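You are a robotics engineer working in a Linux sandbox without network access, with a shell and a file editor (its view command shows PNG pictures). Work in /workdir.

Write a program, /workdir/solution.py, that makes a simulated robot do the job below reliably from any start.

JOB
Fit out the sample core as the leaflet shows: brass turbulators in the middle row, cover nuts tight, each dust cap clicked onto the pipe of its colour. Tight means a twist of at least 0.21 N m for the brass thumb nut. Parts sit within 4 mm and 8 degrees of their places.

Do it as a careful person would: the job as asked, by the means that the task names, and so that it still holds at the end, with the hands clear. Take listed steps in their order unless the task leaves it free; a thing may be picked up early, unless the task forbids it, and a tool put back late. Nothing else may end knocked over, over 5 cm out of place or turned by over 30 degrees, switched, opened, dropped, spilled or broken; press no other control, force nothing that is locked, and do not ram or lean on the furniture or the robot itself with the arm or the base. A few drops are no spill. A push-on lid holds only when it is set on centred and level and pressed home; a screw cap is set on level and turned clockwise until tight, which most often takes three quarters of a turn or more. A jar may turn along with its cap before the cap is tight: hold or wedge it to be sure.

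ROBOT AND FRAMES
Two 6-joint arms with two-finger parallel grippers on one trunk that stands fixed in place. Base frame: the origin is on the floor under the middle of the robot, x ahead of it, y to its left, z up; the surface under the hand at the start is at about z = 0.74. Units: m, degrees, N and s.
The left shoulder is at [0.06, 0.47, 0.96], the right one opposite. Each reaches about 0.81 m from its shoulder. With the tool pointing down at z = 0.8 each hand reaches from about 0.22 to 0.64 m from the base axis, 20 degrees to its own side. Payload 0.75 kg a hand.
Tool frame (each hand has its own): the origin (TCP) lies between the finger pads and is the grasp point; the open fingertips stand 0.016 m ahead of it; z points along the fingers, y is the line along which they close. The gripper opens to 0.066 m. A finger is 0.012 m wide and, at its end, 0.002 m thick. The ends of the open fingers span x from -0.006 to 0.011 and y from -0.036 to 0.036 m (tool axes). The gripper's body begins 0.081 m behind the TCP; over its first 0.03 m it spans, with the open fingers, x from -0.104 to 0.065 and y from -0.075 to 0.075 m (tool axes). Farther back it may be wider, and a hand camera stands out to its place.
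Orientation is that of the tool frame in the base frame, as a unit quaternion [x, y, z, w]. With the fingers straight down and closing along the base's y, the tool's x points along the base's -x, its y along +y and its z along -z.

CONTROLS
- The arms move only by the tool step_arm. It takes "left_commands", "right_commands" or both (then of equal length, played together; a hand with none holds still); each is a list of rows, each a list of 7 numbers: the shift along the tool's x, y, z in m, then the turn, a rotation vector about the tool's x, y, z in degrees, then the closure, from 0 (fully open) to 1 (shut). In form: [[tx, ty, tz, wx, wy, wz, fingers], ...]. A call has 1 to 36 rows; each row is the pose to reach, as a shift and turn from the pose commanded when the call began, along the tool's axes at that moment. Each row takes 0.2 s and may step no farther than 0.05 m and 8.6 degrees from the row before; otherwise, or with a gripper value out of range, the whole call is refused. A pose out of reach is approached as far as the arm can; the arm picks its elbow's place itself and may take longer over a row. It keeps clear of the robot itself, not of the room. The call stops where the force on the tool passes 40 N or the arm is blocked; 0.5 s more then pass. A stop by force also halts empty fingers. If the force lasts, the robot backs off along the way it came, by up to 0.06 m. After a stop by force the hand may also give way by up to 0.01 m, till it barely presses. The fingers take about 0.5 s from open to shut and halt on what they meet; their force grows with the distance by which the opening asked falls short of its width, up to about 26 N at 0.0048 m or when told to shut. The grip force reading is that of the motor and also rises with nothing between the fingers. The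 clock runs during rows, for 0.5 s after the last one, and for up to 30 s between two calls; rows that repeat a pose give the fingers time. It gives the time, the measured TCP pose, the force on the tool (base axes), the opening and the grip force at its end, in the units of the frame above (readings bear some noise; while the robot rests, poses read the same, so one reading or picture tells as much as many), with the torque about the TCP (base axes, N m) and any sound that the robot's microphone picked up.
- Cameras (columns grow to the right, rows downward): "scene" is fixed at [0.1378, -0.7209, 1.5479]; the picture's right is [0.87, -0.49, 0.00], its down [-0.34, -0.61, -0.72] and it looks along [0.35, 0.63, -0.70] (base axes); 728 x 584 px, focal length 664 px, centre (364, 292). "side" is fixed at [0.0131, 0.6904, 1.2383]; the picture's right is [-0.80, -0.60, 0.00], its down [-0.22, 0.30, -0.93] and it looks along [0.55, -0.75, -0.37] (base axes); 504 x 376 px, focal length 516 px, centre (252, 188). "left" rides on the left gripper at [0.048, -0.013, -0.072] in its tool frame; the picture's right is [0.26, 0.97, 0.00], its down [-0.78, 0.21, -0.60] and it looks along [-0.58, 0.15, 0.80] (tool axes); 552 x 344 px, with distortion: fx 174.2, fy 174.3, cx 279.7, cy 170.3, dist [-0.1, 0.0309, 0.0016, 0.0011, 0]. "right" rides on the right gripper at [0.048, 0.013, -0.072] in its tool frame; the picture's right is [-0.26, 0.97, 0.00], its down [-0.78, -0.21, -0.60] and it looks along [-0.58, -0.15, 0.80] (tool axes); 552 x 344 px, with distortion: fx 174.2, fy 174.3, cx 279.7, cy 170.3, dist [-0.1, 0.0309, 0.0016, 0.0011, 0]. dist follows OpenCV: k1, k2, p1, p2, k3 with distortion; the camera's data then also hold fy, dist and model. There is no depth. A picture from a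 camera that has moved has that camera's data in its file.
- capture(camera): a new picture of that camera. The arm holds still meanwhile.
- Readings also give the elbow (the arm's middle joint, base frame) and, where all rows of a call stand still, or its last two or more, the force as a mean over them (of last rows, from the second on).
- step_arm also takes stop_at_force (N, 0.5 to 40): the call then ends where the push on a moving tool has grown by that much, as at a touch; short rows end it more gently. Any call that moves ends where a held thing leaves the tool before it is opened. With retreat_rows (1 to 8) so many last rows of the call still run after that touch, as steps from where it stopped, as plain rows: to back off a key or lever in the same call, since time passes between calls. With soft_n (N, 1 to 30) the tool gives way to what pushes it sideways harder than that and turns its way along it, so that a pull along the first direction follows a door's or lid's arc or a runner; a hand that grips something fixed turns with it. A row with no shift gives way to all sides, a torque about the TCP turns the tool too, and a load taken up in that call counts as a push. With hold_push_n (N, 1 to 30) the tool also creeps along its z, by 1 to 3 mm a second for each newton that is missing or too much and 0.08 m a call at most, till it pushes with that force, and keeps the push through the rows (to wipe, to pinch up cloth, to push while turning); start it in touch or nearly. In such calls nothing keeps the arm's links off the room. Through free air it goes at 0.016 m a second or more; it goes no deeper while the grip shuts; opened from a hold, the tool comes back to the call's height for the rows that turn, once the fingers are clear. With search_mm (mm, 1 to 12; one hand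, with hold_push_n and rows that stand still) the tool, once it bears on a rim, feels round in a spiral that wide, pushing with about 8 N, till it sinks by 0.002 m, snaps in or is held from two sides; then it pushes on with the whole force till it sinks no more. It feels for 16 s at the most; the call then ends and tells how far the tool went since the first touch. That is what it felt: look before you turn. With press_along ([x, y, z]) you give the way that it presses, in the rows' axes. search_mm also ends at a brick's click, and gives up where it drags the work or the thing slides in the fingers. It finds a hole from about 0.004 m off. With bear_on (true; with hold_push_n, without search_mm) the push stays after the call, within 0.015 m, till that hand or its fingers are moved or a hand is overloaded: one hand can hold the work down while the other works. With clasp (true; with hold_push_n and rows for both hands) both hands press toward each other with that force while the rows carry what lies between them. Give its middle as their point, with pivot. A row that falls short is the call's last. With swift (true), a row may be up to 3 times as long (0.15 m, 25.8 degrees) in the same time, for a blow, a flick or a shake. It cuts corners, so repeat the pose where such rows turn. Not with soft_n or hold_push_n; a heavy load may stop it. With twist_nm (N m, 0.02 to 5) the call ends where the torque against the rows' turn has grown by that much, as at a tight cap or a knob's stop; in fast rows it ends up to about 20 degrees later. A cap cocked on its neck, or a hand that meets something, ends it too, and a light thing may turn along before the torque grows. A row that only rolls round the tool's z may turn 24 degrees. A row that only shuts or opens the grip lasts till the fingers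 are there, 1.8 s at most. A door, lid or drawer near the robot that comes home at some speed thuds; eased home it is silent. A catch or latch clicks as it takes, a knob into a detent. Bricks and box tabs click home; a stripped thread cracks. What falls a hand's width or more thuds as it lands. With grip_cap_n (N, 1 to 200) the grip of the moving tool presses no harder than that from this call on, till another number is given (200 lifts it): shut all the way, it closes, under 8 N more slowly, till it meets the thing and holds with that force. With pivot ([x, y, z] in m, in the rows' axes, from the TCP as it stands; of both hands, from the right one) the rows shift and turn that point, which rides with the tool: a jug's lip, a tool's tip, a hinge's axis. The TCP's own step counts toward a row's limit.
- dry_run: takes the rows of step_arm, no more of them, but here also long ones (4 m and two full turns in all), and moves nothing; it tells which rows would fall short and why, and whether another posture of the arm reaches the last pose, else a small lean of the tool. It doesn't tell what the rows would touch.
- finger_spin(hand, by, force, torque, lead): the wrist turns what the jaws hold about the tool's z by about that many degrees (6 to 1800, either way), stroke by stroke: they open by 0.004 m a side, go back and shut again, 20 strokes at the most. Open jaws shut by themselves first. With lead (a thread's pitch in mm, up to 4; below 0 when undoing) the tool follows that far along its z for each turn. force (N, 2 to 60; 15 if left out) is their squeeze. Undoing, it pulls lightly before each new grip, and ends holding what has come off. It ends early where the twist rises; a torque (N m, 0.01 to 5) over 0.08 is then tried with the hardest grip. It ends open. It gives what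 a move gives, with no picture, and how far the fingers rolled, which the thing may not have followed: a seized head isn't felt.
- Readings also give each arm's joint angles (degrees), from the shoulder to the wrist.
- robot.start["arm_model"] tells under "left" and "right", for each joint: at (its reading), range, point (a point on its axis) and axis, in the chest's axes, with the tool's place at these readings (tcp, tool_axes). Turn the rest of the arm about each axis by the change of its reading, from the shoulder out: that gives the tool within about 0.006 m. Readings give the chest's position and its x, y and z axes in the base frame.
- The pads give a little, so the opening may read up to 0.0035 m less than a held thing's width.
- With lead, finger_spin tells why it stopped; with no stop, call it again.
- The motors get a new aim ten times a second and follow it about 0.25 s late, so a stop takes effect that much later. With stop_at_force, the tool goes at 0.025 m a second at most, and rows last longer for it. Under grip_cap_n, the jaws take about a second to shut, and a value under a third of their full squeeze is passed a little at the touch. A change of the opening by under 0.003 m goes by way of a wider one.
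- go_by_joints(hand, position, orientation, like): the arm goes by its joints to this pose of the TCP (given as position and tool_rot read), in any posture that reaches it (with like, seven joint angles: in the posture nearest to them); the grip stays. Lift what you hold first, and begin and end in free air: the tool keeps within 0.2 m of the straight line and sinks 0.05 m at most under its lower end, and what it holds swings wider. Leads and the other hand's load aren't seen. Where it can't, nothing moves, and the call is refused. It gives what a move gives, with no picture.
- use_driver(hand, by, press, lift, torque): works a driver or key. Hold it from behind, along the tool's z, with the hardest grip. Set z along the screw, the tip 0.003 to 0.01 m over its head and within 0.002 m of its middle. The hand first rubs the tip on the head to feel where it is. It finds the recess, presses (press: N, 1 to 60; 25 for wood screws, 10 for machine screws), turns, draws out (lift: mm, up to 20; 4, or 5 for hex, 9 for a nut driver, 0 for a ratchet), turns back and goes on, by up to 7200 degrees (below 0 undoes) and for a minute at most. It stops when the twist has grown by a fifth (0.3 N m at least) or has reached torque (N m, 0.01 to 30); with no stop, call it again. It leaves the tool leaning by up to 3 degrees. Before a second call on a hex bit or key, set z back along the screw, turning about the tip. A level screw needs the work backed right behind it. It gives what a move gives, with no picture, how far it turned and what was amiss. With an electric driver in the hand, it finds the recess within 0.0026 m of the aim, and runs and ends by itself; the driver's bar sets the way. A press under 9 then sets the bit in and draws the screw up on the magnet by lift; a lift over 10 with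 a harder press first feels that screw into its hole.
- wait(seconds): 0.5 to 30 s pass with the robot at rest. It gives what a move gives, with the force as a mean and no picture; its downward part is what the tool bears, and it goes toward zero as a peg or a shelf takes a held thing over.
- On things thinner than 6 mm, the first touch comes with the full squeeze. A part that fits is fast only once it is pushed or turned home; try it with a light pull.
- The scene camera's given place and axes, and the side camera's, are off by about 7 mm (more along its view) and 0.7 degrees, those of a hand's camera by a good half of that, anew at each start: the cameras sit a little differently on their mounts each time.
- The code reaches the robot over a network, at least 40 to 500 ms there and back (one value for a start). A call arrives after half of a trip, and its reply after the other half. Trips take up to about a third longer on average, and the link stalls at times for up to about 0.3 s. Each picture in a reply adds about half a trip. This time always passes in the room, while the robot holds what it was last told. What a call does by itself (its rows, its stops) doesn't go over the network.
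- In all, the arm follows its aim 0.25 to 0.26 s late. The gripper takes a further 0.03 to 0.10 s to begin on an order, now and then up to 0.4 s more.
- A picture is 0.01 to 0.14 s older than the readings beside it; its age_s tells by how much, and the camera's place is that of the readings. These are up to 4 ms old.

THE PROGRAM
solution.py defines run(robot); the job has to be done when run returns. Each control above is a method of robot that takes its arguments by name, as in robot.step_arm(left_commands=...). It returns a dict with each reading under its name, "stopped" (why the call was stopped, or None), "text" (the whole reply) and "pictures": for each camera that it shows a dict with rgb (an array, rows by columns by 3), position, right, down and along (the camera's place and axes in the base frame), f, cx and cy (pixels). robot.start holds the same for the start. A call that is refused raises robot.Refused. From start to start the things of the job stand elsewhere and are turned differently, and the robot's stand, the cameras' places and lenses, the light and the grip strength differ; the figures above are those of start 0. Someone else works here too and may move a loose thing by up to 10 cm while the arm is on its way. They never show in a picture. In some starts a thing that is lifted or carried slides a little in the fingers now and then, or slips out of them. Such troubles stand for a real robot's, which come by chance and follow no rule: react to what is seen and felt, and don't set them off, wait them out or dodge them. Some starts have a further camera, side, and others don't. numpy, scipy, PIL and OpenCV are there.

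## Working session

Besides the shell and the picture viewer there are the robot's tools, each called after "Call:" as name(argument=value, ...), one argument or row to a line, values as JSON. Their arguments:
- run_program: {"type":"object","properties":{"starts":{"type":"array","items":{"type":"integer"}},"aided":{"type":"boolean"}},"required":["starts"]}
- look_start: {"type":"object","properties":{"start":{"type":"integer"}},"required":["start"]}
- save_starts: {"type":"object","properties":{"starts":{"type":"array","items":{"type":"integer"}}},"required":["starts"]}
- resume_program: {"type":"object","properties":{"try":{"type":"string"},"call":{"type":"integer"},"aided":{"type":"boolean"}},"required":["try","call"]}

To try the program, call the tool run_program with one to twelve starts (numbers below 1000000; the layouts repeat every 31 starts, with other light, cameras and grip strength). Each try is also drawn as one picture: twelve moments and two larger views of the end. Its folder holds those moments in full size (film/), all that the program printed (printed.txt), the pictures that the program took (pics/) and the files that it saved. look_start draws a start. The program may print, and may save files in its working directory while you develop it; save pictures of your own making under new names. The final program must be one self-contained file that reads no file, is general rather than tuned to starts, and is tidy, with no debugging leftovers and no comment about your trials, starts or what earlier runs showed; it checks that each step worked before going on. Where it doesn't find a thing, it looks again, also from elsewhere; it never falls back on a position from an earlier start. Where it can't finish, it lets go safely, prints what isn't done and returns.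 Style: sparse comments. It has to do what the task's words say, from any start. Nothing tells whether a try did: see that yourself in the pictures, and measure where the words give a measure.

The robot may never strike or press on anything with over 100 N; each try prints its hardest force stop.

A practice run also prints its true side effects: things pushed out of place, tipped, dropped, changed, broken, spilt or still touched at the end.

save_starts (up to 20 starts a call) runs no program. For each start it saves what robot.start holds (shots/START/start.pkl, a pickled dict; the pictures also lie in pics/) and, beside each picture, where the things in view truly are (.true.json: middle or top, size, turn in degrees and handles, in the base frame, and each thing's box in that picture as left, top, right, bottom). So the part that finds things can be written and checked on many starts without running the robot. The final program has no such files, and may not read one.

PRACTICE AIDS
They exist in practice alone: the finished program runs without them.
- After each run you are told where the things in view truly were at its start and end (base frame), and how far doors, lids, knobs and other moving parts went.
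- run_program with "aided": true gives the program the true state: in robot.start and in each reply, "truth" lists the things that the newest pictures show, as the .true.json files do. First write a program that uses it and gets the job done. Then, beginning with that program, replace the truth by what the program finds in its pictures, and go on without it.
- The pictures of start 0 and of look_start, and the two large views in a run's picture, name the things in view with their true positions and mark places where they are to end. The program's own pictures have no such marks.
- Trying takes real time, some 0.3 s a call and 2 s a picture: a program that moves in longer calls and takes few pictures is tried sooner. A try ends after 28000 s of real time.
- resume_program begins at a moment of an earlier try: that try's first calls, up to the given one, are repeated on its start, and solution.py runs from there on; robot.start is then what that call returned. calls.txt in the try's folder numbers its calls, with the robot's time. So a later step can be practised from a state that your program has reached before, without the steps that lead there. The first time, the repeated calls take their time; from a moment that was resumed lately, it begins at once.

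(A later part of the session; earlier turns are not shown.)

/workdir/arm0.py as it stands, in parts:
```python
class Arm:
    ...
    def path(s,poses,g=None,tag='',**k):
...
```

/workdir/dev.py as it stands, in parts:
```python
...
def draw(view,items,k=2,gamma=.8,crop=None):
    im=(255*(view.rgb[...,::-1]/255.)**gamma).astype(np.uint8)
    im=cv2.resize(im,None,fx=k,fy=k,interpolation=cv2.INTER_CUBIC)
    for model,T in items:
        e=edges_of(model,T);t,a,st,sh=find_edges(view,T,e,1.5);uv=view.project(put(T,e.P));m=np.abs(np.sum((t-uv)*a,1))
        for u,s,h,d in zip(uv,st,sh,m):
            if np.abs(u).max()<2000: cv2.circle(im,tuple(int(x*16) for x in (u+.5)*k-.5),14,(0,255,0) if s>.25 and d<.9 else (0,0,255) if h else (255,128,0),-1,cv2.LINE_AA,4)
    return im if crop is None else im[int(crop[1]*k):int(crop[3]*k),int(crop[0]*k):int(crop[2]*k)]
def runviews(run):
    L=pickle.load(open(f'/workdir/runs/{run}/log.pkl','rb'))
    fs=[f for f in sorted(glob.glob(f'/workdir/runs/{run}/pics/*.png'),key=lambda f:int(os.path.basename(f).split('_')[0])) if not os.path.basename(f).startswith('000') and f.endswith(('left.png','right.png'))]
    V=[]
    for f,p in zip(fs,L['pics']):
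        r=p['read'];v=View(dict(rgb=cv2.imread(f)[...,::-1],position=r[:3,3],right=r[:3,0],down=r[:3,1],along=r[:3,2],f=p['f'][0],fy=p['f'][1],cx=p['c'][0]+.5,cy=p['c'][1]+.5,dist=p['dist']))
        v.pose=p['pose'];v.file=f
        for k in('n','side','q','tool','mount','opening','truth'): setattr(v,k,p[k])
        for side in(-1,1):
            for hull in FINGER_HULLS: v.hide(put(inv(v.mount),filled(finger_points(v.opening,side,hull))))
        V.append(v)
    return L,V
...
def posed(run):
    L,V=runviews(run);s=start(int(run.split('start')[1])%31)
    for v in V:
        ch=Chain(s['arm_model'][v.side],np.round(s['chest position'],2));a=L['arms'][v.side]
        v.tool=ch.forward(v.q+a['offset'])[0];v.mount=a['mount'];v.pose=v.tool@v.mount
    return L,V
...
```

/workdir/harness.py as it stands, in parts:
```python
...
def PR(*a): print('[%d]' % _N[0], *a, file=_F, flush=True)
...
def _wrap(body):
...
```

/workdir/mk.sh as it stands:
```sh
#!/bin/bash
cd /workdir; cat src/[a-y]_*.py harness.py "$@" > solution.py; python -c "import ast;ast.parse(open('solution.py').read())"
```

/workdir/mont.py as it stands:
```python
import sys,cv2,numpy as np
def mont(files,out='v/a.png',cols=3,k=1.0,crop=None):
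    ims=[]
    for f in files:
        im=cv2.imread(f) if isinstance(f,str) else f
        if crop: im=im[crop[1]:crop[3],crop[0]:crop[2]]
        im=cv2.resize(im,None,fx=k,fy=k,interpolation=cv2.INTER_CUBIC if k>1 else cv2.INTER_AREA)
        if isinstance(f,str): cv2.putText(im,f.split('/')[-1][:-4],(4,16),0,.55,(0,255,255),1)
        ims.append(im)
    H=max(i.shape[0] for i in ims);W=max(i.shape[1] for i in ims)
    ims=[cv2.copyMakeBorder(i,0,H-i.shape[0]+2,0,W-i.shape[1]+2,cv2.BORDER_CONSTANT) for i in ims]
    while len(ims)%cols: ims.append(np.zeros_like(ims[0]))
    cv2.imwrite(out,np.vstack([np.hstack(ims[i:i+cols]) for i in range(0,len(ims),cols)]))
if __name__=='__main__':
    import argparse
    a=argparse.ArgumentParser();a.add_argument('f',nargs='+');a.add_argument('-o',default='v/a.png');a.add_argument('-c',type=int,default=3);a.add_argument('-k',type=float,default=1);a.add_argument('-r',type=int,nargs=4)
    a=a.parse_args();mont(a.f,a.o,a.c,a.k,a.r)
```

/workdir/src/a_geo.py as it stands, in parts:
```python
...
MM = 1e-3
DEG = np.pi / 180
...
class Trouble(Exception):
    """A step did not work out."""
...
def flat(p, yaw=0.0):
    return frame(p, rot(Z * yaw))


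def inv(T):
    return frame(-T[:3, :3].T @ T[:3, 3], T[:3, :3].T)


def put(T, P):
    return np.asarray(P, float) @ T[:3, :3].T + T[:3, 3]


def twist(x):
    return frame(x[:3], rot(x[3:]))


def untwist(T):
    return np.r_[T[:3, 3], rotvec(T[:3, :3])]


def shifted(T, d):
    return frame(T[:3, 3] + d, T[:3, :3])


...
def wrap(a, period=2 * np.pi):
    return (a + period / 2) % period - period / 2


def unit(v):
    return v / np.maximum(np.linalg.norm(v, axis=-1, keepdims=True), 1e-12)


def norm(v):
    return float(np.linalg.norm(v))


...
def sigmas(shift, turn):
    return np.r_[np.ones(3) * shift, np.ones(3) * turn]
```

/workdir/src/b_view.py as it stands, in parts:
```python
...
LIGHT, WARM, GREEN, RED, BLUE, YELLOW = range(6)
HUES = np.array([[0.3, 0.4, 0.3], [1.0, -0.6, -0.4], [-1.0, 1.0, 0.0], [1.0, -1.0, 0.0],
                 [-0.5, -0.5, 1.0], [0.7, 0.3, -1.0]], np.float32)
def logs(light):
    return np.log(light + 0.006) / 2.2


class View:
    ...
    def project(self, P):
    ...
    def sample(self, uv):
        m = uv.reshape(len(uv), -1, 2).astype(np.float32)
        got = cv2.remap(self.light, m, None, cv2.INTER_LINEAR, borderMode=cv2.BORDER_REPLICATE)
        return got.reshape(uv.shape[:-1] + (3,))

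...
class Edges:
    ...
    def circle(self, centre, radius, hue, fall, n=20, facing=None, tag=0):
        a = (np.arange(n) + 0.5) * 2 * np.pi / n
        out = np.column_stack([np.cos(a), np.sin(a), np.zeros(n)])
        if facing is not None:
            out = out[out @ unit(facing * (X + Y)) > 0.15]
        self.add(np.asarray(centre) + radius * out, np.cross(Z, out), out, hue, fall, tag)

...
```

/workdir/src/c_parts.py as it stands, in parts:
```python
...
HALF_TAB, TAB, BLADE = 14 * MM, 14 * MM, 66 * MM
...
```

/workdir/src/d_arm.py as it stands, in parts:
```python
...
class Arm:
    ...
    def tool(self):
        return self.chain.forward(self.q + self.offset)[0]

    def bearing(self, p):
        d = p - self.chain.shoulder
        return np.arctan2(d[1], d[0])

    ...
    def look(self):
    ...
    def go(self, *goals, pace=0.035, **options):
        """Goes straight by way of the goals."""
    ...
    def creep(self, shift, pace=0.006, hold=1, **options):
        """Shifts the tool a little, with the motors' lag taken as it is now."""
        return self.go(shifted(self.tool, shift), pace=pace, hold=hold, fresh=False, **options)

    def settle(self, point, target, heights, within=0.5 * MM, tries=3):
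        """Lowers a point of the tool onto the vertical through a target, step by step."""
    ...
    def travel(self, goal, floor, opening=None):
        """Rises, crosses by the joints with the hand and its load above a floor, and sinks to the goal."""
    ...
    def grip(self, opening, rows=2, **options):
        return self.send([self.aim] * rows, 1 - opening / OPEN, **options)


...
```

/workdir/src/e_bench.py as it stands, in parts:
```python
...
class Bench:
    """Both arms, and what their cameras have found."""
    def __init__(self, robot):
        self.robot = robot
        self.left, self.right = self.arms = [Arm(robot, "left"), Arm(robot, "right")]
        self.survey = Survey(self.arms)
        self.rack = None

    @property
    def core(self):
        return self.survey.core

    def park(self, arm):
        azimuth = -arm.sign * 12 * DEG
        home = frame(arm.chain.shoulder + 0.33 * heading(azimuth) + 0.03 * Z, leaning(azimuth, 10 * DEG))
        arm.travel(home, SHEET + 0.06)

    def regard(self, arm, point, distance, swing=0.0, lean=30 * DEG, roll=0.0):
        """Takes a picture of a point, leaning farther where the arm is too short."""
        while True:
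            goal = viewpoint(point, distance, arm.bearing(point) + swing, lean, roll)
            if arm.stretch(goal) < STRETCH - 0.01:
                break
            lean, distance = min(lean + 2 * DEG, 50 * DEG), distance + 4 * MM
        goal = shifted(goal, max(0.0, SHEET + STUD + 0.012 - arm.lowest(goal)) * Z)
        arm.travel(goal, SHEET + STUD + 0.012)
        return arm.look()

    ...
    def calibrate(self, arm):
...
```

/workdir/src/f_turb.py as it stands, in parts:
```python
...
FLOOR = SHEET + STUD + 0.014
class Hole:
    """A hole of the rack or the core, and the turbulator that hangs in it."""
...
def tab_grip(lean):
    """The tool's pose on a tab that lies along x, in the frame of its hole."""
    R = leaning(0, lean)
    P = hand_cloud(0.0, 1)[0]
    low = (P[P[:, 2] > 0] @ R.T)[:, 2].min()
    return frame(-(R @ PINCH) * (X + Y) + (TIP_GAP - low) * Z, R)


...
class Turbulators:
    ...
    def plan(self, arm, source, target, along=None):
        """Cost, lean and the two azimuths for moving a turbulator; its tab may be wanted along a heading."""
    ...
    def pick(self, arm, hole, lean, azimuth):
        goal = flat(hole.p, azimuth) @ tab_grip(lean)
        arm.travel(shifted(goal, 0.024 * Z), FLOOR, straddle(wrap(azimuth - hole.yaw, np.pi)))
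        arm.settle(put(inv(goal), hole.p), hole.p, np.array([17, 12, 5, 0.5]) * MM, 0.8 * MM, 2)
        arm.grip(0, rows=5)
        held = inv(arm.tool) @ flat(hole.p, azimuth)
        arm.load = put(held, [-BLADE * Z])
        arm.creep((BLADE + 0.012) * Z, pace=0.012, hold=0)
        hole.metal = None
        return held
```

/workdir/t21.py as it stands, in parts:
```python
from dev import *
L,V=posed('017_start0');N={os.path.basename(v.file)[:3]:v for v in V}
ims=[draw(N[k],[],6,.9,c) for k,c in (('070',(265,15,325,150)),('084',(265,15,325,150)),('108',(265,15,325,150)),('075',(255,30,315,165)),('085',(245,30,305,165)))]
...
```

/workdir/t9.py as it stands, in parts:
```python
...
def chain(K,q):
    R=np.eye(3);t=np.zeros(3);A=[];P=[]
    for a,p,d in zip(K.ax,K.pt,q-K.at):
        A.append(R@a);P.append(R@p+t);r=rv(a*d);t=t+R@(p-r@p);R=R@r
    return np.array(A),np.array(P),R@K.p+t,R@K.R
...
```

View /workdir/v/a.png

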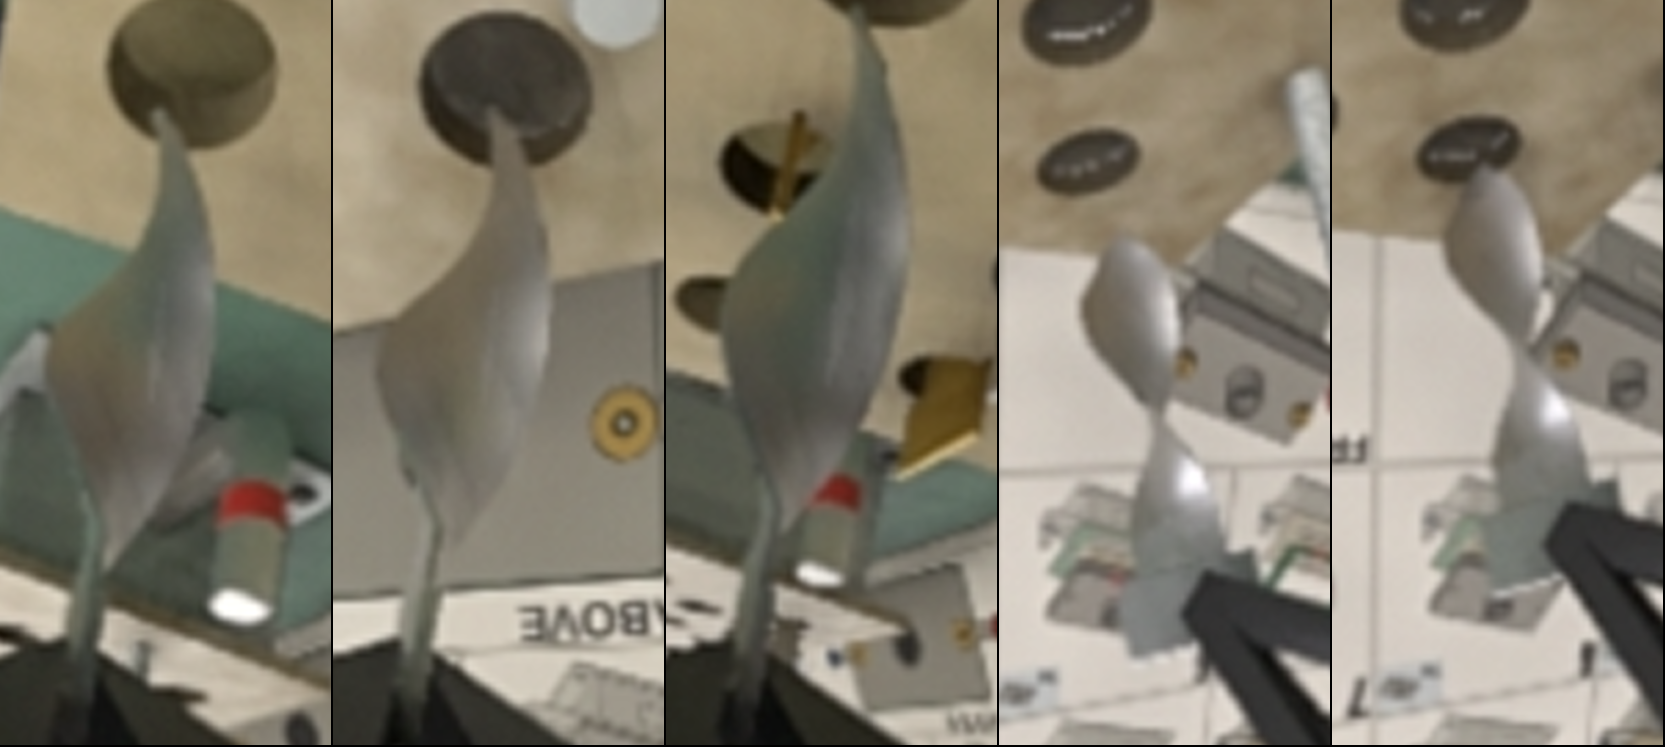

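```bash
cd /workdir && cat > t22.py <<'EOF'
from dev import *
from scipy.optimize import minimize
L,V=posed('017_start0');N={os.path.basename(v.file)[:3]:v for v in V}
src=open('src/f_turb.py').read()
def blade(k,ph,tl,tw,ln,w=9*MM):
    s=np.r_[np.linspace(2*MM,ln-tl,28),np.linspace(ln-tl,ln,7)[1:]];r=np.interp(s,(ln-tl,ln),(w,tw));a=ph+k*s
    o=np.column_stack([np.cos(a),np.sin(a),0*a]);P=np.vstack([o*r[:,None]-s[:,None]*Z,-o*r[:,None]-s[:,None]*Z]);return P,np.vstack([o,-o]),np.vstack([np.gradient(P[:len(s)],axis=0),np.gradient(P[len(s):],axis=0)])
held=inv(tab_grip(46*DEG))@twist(np.array([-0.16,0.69,0.41,-0.5,-0.22,-0.24])*sigmas(MM,DEG))
def score(v,T,sh,show=False):
    P,o,t=blade(*sh);Q=put(T,P);uv=v.project(Q);al=unit(v.project(Q+1e-2*t@T[:3,:3].T)-uv);ac=np.column_stack([-al[:,1],al[:,0]])
    d=(logs(v.sample((uv+ac)[None]))-logs(v.sample((uv-ac)[None])))[0]@HUES[[LIGHT,WARM,GREEN]].T*(1,2,2)
    if show:
        im=draw(v,[],6,.9)
        for u in uv: cv2.circle(im,tuple(int(x) for x in (u+.5)*6),2,(0,0,255),-1)
        c=uv.mean(0);return im[max(int(c[1]*6-380),0):int(c[1]*6+380),int(c[0]*6-160):int(c[0]*6+160)]
    return np.tanh(np.linalg.norm(d,axis=1)/.25).mean()
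pairs=[('070','070'),('073','073'),('084','084'),('075','073'),('085','084')]
def Ts(x): return [twist(np.r_[x[6+2*(a!=b):8+2*(a!=b)]*(a!=b),0,0,0,0]*MM)@inv(N[a].pose)@N[b].tool@held@twist(x[:6]*sigmas(MM,DEG)) for a,b in pairs]
def sh(x): return (x[10]*DEG/(66*MM)*10,x[11]*DEG*3,x[12]*MM,x[13]*MM,x[14]*MM)
best=None
for k in(18,-18,20,-20):
    x0=np.r_[np.zeros(10),k,0,10,2.5,66]
    f=lambda x:-np.mean([score(N[a],T,sh(x)) for (a,b),T in zip(pairs,Ts(x))])+.001*np.sum((x-x0)[:10]**2)
    r=minimize(f,x0,method='Powell',options=dict(xtol=.05,ftol=1e-4,maxiter=8));print(k,r.fun,r.x)
    if best is None or r.fun<best.fun: best=r
x=best.x;mont([score(N[a],T,sh(x),True) for (a,b),T in zip(pairs,Ts(x))],cols=5)
EOF
python t22.py
```

```text
18 -0.4536336409353642 [-0.28 -0.25  0.03 -0.17 -0.04  0.06  0.    0.    2.45  0.85 17.59  0.53 11.39 -2.03 66.39]
-18 -0.43518096744552526 [ -1.35  -0.23   0.07  -0.05  -0.1    0.35  -0.    -0.     0.09  -0.18 -15.18  -0.04   2.29  -1.19  63.69]
20 -0.5082975962260148 [-0.5   0.23  0.33 -0.3  -3.29  0.12  0.   -0.    2.54 -0.39 20.6  -1.9   8.17  2.48 65.83]
-20 -0.3676159739476181 [  1.87   0.72  -0.49  -0.5   -0.76   0.38  -0.    -0.    -0.51   0.96 -19.89   0.     8.13   1.26  65.32]
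```

View /workdir/v/a.png

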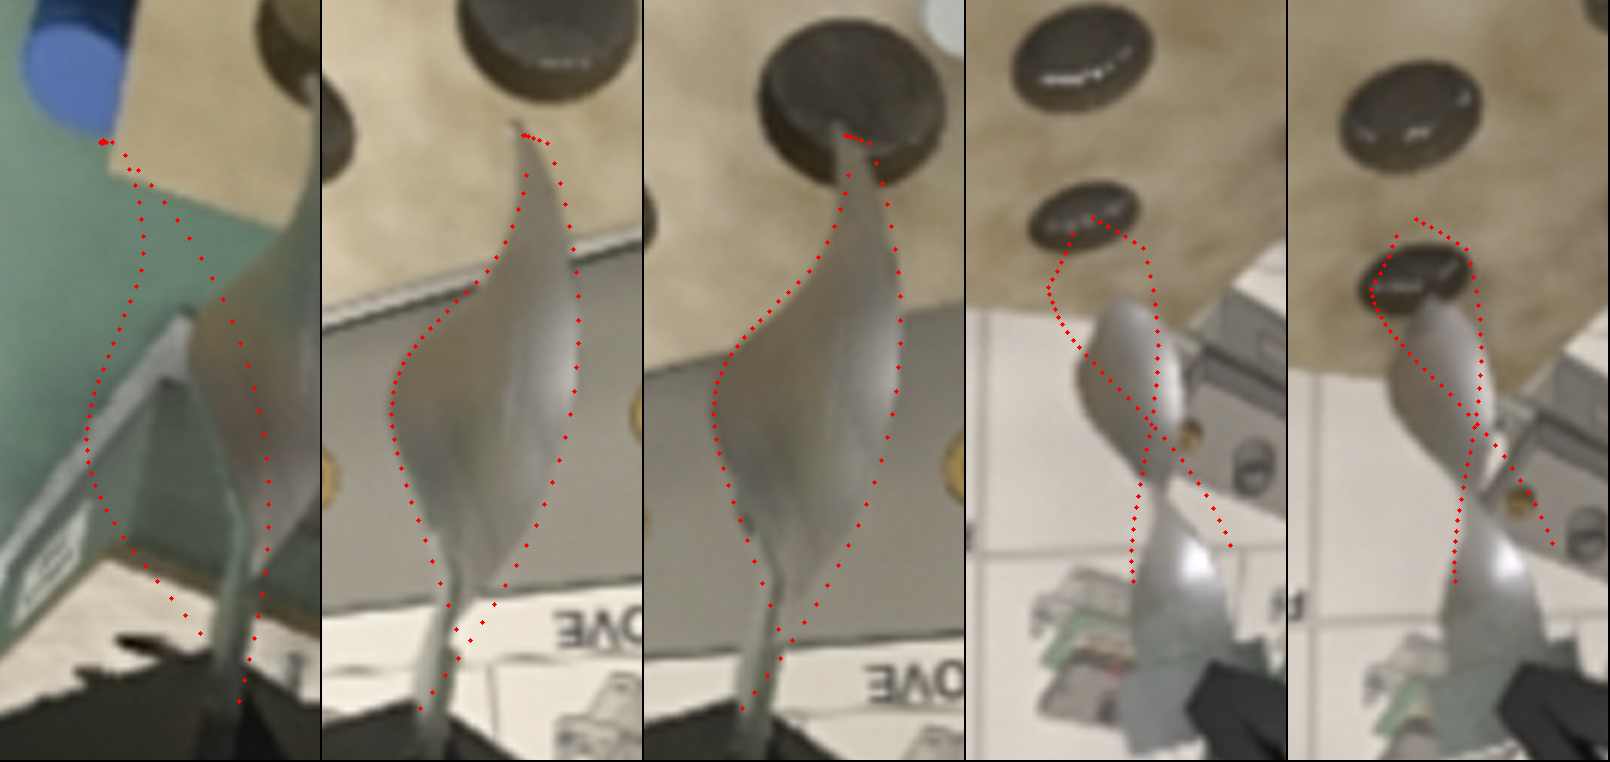

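```bash
cd /workdir && sed -i "s/for f,p in zip(fs,L\['pics'\]):/for f,p in zip(fs[-len(L['pics']):],L['pics']):/" dev.py && sed -i 's/for k in(18,-18,20,-20)/for k in(18,19.5,21)/' t22.py && python t22.py
```

```text
18 -0.6799429500532194 [ 2.38 -0.08  0.29  0.47 -1.1   1.45  0.    0.    1.33  0.03 21.81 -7.03 22.52  4.74 65.11]
19.5 -0.6135620894336478 [ 0.58  0.1   2.28 -0.6  -0.26  0.18  0.   -0.    0.44 -1.19 20.5  -1.1   7.93  3.62 65.57]
21 -0.6219373767712641 [ 0.79 -0.15 -0.32 -0.13 -0.49 -0.29 -0.    0.    0.86 -0.34 21.1  -0.21 10.77 -0.61 66.37]
```

View /workdir/v/a.png

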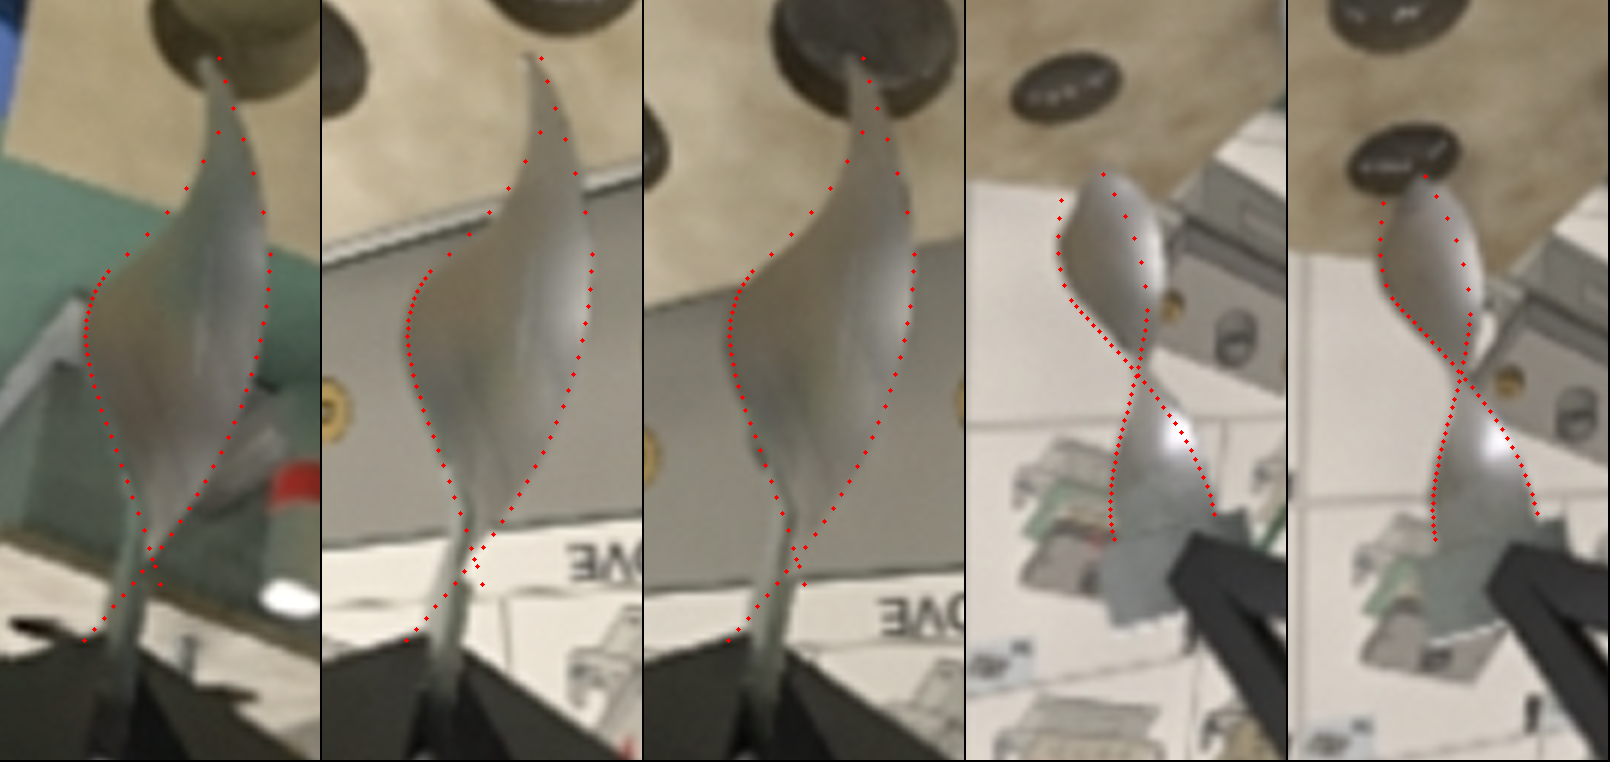

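```bash
cd /workdir && cat >> src/f_turb.py <<'EOF'

    def insert(self, arm, hole, held, azimuth):
        """Lowers the held turbulator into a hole and lets go."""
        goal, tip = flat(hole.p, azimuth) @ inv(held), put(held, -BLADE * Z)
        arm.travel(shifted(goal, (BLADE + 0.016) * Z), FLOOR)
        arm.look()
        arm.settle(tip, hole.p, np.array([10, 5]) * MM, 1.0 * MM, 2)
        for depth in (12 * MM, 32 * MM, 55 * MM, BLADE - MM):
            arm.creep(hole.p - depth * Z - put(arm.tool, tip), pace=0.008)
            if arm.reply["stopped"] or put(arm.tool, tip)[2] > hole.p[2] - depth + 6 * MM:
                raise Trouble("a turbulator does not go in")
        arm.grip(10 * MM, rows=3)
        arm.load = arm.load[:0]
        arm.creep(0.035 * Z, pace=0.012, hold=0)

    def move(self, arm, source, target, plan):
        _, lean, first, second = plan
        metal = source.metal
        self.bench.call_on(arm)
        held = self.pick(arm, source, lean, first)
        self.insert(arm, target, held, second)
        target.metal, target.yaw = metal, second

    def fill(self, row, metal):
        """Fills a row; what the left arm cannot reach it leaves in a nearer tube for the right one."""
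        left, right = self.bench.arms
        far = [tube for tube in row if norm((tube.p - left.chain.shoulder)[:2]) > 0.745]
        for tube in far[::-1] + [tube for tube in row if tube not in far]:
            sources = [slot for slot in self.slots if slot.metal == metal]
            if not sources:
                raise Trouble("no %s turbulator is left" % metal)
            direct, source = min(((self.plan(left, slot, tube), slot) for slot in sources), key=lambda o: o[0][0])
            routes = [(direct[0], [(left, source, tube, direct)])]
            for stop in self.tubes if direct[0] > 6 else []:
                if stop.metal or stop is tube or (stop not in row and (stop in self.tubes[4:7]) == (metal == "brass")):
                    continue
                first, source = min(((self.plan(left, slot, stop, right.bearing(stop.p)), slot) for slot in sources[-3:]),
                                    key=lambda o: o[0][0])
                if first[0] < np.inf:
                    second = self.plan(right, Hole(stop.p, metal, first[3]), tube)
                    routes.append((0.5 * (first[0] + second[0]) + (2 if stop in row else 5),
                                   [(left, source, stop, first), (right, stop, tube, second)]))
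            cost, route = min(routes, key=lambda o: o[0])
            if cost == np.inf:
                raise Trouble("a tube is out of reach")
            for leg in route:
                self.move(*leg)

    def run(self):
        for row, metal in ((self.tubes[:4], "steel"), (self.tubes[4:7], "brass"), (self.tubes[7:], "steel")):
            self.fill(row, metal)
EOF
python - <<'EOF'
p=open('/workdir/src/e_bench.py').read()
p=p.replace('''    def regard(self''','''    def call_on(self, arm):
        """Gives the bench to one arm; the other stands back."""
        for other in self.arms:
            if other is not arm and self.busy in (other, None):
                self.park(other)
        self.busy = arm

    def regard(self''').replace('''        while True:
            goal = viewpoint''','''        self.call_on(arm)
        while True:
            goal = viewpoint''').replace("self.rack = None\n","self.rack = self.busy = None\n")
open('/workdir/src/e_bench.py','w').write(p)
p=open('/workdir/src/f_turb.py').read()
p=p.replace("        hole.metal = None\n        return held","        hole.metal = None\n        arm.look()\n        return held")
open('/workdir/src/f_turb.py','w').write(p)
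EOF
cat > x11.py <<'EOF'
_mv=Turbulators.move
def mv(s,arm,a,b,plan):
    H=s.slots+s.tubes;PR('MOVE',arm.side,H.index(a),H.index(b)-12,a.metal,'%.1f'%plan[0],np.array(plan[1:])/DEG,'skew %.0f'%(wrap(plan[2]-a.yaw,np.pi)/DEG));_mv(s,arm,a,b,plan)
Turbulators.move=mv
_pick=Turbulators.pick
def pk(s,arm,hole,lean,az):
    metal=hole.metal;h=_pick(s,arm,hole,lean,az);PR('held',untwist(tab_grip(lean)@h)/sigmas(MM,DEG));_LOG[-1].update(held=h,metal=metal);return h
Turbulators.pick=pk
def body(robot):
    B=Bench(robot);L,R=B.arms
    B.calibrate(R);B.calibrate(L)
    PR('core',untwist(B.core)/sigmas(MM,DEG))
    T=Turbulators(B);PR('rack',untwist(B.rack)/sigmas(MM,DEG),[h.metal for h in T.slots])
    try: T.run()
    finally:
        B.busy.look();robot.capture(camera='scene')
    for d,sw,le in((.2,0,25),(.2,35,35)): B.regard(L,B.core[:3,3],d,sw*DEG,le*DEG)
    B.park(L)
run=_wrap(body)
EOF
./mk.sh x11.py
```

```text
(no output)
```

Call:
run_program(
  starts=[0,4,8,16],
)

```text
start 0: the program ran to its end; ended at 470 s after 303 calls; force stops 0; side effects: none; picture: runs/018_start0/film.png
truly, at the start (base frame, m): steel turbulator middle [0.429, 0.25, 0.786], turned -86.0 degrees; steel turbulator middle [0.447, 0.172, 0.786], turned -77.0 degrees; steel turbulator middle [0.473, 0.261, 0.786], turned -68.0 degrees; steel turbulator middle [0.483, 0.222, 0.786], turned -86.0 degrees; steel turbulator middle [0.527, 0.232, 0.786], turned -77.0 degrees; steel turbulator middle [0.537, 0.194, 0.786], turned -68.0 degrees; steel turbulator middle [0.563, 0.282, 0.786], turned -86.0 degrees; steel turbulator middle [0.572, 0.243, 0.786], turned -77.0 degrees; brass turbulator middle [0.438, 0.211, 0.786], turned -68.0 degrees; brass turbulator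 middle [0.492, 0.183, 0.786], turned -86.0 degrees; brass turbulator middle [0.518, 0.271, 0.786], turned -77.0 degrees; header gasket middle [0.502, -0.328, 0.757], turned -75.0 degrees; header cover middle [0.675, -0.349, 0.765], turned -96.0 degrees; brass thumb nut middle [0.377, -0.04, 0.747], turned -120.0 degrees; brass thumb nut middle [0.282, -0.318, 0.747], turned -72.0 degrees; red dust cap middle [0.322, -0.043, 0.748], turned -20.0 degrees
truly, at the end (base frame, m): steel turbulator middle [0.566, -0.089, 0.788], turned -50.0 degrees; steel turbulator middle [0.568, -0.05, 0.788], turned -21.0 degrees; steel turbulator middle [0.503, -0.088, 0.788], turned -68.0 degrees; steel turbulator middle [0.503, -0.126, 0.788], turned -39.0 degrees; steel turbulator middle [0.567, -0.127, 0.788], turned -15.0 degrees; steel turbulator middle [0.567, -0.011, 0.788], turned -39.0 degrees; steel turbulator middle [0.503, -0.011, 0.788], turned -48.0 degrees; steel turbulator middle [0.502, -0.05, 0.788], turned -40.0 degrees; brass turbulator middle [0.536, -0.108, 0.788], turned -41.0 degrees; brass turbulator middle [0.534, -0.031, 0.788], turned -35.0 degrees; brass turbulator middle [0.534, -0.069, 0.788], turned -36.0 degrees; header gasket middle [0.502, -0.328, 0.757], turned -75.0 degrees; header cover middle [0.675, -0.349, 0.765], turned -96.0 degrees; brass thumb nut middle [0.377, -0.04, 0.747], turned -120.0 degrees; brass thumb nut middle [0.282, -0.318, 0.747], turned -72.0 degrees; red dust cap middle [0.322, -0.043, 0.748], turned -20.0 degrees

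start 4: the program ran to its end; ended at 92 s after 58 calls; force stops 0; side effects: hx strip0 is still touched; picture: runs/018_start4/film.png
truly, at the start (base frame, m): steel turbulator middle [0.46, 0.24, 0.786], turned -81.0 degrees; steel turbulator middle [0.485, 0.163, 0.786], turned -72.0 degrees; steel turbulator middle [0.504, 0.254, 0.786], turned -63.0 degrees; steel turbulator middle [0.516, 0.215, 0.786], turned -81.0 degrees; steel turbulator middle [0.56, 0.229, 0.786], turned -72.0 degrees; steel turbulator middle [0.572, 0.191, 0.786], turned -63.0 degrees; steel turbulator middle [0.592, 0.282, 0.786], turned -81.0 degrees; steel turbulator middle [0.604, 0.243, 0.786], turned -72.0 degrees; brass turbulator middle [0.472, 0.202, 0.786], turned -63.0 degrees; brass turbulator middle [0.528, 0.177, 0.786], turned -81.0 degrees; brass turbulator middle [0.548, 0.268, 0.786], turned -72.0 degrees; header gasket middle [0.58, -0.245, 0.757], turned -90.0 degrees; header cover middle [0.73, -0.251, 0.765], turned 88.0 degrees; brass thumb nut middle [0.517, 0.02, 0.747], turned -64.0 degrees; brass thumb nut middle [0.346, -0.127, 0.747], turned -67.0 degrees; red dust cap middle [0.516, -0.051, 0.748], turned -87.0 degrees
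truly, at the end (base frame, m): steel turbulator middle [0.459, 0.241, 0.855], turned -69.0 degrees; steel turbulator middle [0.483, 0.165, 0.786], turned -73.0 degrees; steel turbulator middle [0.503, 0.255, 0.786], turned -64.0 degrees; steel turbulator middle [0.515, 0.217, 0.786], turned -82.0 degrees; steel turbulator middle [0.559, 0.23, 0.786], turned -72.0 degrees; steel turbulator middle [0.571, 0.192, 0.786], turned -64.0 degrees; steel turbulator middle [0.591, 0.282, 0.786], turned -82.0 degrees; steel turbulator middle [0.603, 0.244, 0.786], turned -73.0 degrees; brass turbulator middle [0.471, 0.203, 0.786], turned -64.0 degrees; brass turbulator middle [0.527, 0.178, 0.786], turned -82.0 degrees; brass turbulator middle [0.547, 0.268, 0.786], turned -72.0 degrees; header gasket middle [0.58, -0.245, 0.757], turned -90.0 degrees; header cover middle [0.73, -0.251, 0.765], turned 88.0 degrees; brass thumb nut middle [0.517, 0.02, 0.747], turned -64.0 degrees; brass thumb nut middle [0.346, -0.127, 0.747], turned -67.0 degrees; red dust cap middle [0.516, -0.051, 0.748], turned -87.0 degrees
e "solution.py", line 1004, in move
    self.insert(arm, target, held, second)
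    ~~~~~~~~~~~^^^^^^^^^^^^^^^^^^^^^^^^^^^
  File "solution.py", line 988, in insert
    arm.travel(shifted(goal, (BLADE + 0.016) * Z), FLOOR)
    ~~~~~~~~~~^^^^^^^^^^^^^^^^^^^^^^^^^^^^^^^^^^^^^^^^^^^
  File "solution.py", line 686, in travel
    start, end = (rise or [self.q])[-1], self.chain.posture(above) - self.offset
                                         ~~~~~~~~~~~~~~~~~~^^^^^^^
  File "solution.py", line 518, in posture
    raise Trouble("a pose is out of reach")
<run_path>.Trouble: a pose is out of reach

start 8: the program ran to its end; ended at 480 s after 295 calls; force stops 0; side effects: hx strip0 is still touched; picture: runs/018_start8/film.png
truly, at the start (base frame, m): steel turbulator middle [0.476, 0.223, 0.786], turned -104.0 degrees; steel turbulator middle [0.468, 0.143, 0.786], turned -95.0 degrees; steel turbulator middle [0.522, 0.219, 0.786], turned -86.0 degrees; steel turbulator middle [0.518, 0.179, 0.786], turned -104.0 degrees; steel turbulator middle [0.564, 0.174, 0.786], turned -95.0 degrees; steel turbulator middle [0.56, 0.135, 0.786], turned -86.0 degrees; steel turbulator middle [0.613, 0.21, 0.786], turned -104.0 degrees; steel turbulator middle [0.609, 0.17, 0.786], turned -95.0 degrees; brass turbulator middle [0.472, 0.183, 0.786], turned -86.0 degrees; brass turbulator middle [0.514, 0.139, 0.786], turned -104.0 degrees; brass turbulator middle [0.567, 0.214, 0.786], turned -95.0 degrees; header gasket middle [0.496, -0.367, 0.757], turned -91.0 degrees; header cover middle [0.75, -0.349, 0.765], turned -98.0 degrees; brass thumb nut middle [0.416, -0.112, 0.747], turned -35.0 degrees; brass thumb nut middle [0.563, -0.231, 0.747], turned -108.0 degrees; red dust cap middle [0.468, -0.079, 0.748], turned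 -103.0 degrees
truly, at the end (base frame, m): steel turbulator middle [0.553, -0.011, 0.788], turned -9.0 degrees; steel turbulator middle [0.468, 0.144, 0.786], turned -95.0 degrees; steel turbulator middle [0.618, -0.127, 0.788], turned -13.0 degrees; steel turbulator middle [0.517, 0.18, 0.786], turned -104.0 degrees; steel turbulator middle [0.617, -0.052, 0.788], turned 18.0 degrees; steel turbulator middle [0.618, -0.011, 0.788], turned -36.0 degrees; steel turbulator middle [0.617, -0.089, 0.788], turned 15.0 degrees; steel turbulator middle [0.608, 0.171, 0.786], turned -95.0 degrees; brass turbulator middle [0.586, -0.068, 0.788], turned -41.0 degrees; brass turbulator middle [0.585, -0.03, 0.788], turned -36.0 degrees; brass turbulator middle [0.585, -0.109, 0.788], turned 15.0 degrees; header gasket middle [0.496, -0.367, 0.757], turned -91.0 degrees; header cover middle [0.75, -0.349, 0.765], turned -98.0 degrees; brass thumb nut middle [0.416, -0.112, 0.747], turned -35.0 degrees; brass thumb nut middle [0.563, -0.231, 0.747], turned -108.0 degrees; red dust cap middle [0.468, -0.079, 0.748], turned -103.0 degrees
s;PR('MOVE',arm.side,H.index(a),H.index(b)-12,a.metal,'%.1f'%plan[0],np.array(plan[1:])/DEG,'skew %.0f'%(wrap(plan[2]-a.yaw,np.pi)/DEG));_mv(s,arm,a,b,plan)
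                                                                                                                                                             ~~~^^^^^^^^^^^^^^^^
  File "solution.py", line 1004, in move
    self.insert(arm, target, held, second)
    ~~~~~~~~~~~^^^^^^^^^^^^^^^^^^^^^^^^^^^
  File "solution.py", line 994, in insert
    raise Trouble("a turbulator does not go in")
<run_path>.Trouble: a turbulator does not go in

start 16: the program ran to its end; ended at 228 s after 149 calls; force stops 0; side effects: hx strip2 is still touched; picture: runs/018_start16/film.png
truly, at the start (base frame, m): steel turbulator middle [0.444, 0.276, 0.786], turned -138.0 degrees; steel turbulator middle [0.393, 0.214, 0.786], turned -129.0 degrees; steel turbulator middle [0.479, 0.247, 0.786], turned -120.0 degrees; steel turbulator middle [0.454, 0.216, 0.786], turned -138.0 degrees; steel turbulator middle [0.49, 0.187, 0.786], turned -129.0 degrees; steel turbulator middle [0.465, 0.156, 0.786], turned -120.0 degrees; steel turbulator middle [0.551, 0.189, 0.786], turned -138.0 degrees; steel turbulator middle [0.526, 0.158, 0.786], turned -129.0 degrees; brass turbulator middle [0.419, 0.245, 0.786], turned -120.0 degrees; brass turbulator middle [0.429, 0.185, 0.786], turned -138.0 degrees; brass turbulator middle [0.515, 0.218, 0.786], turned -129.0 degrees; header gasket middle [0.435, -0.372, 0.757], turned -60.0 degrees; header cover middle [0.678, -0.4, 0.765], turned -118.0 degrees; brass thumb nut middle [0.382, -0.111, 0.747], turned -101.0 degrees; brass thumb nut middle [0.422, -0.215, 0.747], turned -98.0 degrees; red dust cap middle [0.42, -0.019, 0.748], turned -95.0 degrees
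truly, at the end (base frame, m): steel turbulator middle [0.567, -0.049, 0.788], turned 159.0 degrees; steel turbulator middle [0.566, -0.088, 0.788], turned 132.0 degrees; steel turbulator middle [0.568, -0.014, 0.798], turned 136.0 degrees; steel turbulator middle [0.452, 0.218, 0.786], turned -138.0 degrees; steel turbulator middle [0.566, -0.128, 0.788], turned 165.0 degrees; steel turbulator middle [0.463, 0.157, 0.786], turned -124.0 degrees; steel turbulator middle [0.548, 0.191, 0.786], turned -138.0 degrees; steel turbulator middle [0.523, 0.16, 0.786], turned -129.0 degrees; brass turbulator middle [0.416, 0.247, 0.786], turned -120.0 degrees; brass turbulator middle [0.426, 0.187, 0.786], turned -138.0 degrees; brass turbulator middle [0.512, 0.22, 0.786], turned -129.0 degrees; header gasket middle [0.435, -0.372, 0.757], turned -60.0 degrees; header cover middle [0.678, -0.4, 0.765], turned -118.0 degrees; brass thumb nut middle [0.382, -0.111, 0.747], turned -101.0 degrees; brass thumb nut middle [0.422, -0.215, 0.747], turned -98.0 degrees; red dust cap middle [0.42, -0.019, 0.748], turned -95.0 degrees
s;PR('MOVE',arm.side,H.index(a),H.index(b)-12,a.metal,'%.1f'%plan[0],np.array(plan[1:])/DEG,'skew %.0f'%(wrap(plan[2]-a.yaw,np.pi)/DEG));_mv(s,arm,a,b,plan)
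                                                                                                                                                             ~~~^^^^^^^^^^^^^^^^
  File "solution.py", line 1004, in move
    self.insert(arm, target, held, second)
    ~~~~~~~~~~~^^^^^^^^^^^^^^^^^^^^^^^^^^^
  File "solution.py", line 994, in insert
    raise Trouble("a turbulator does not go in")
<run_path>.Trouble: a turbulator does not go in
```

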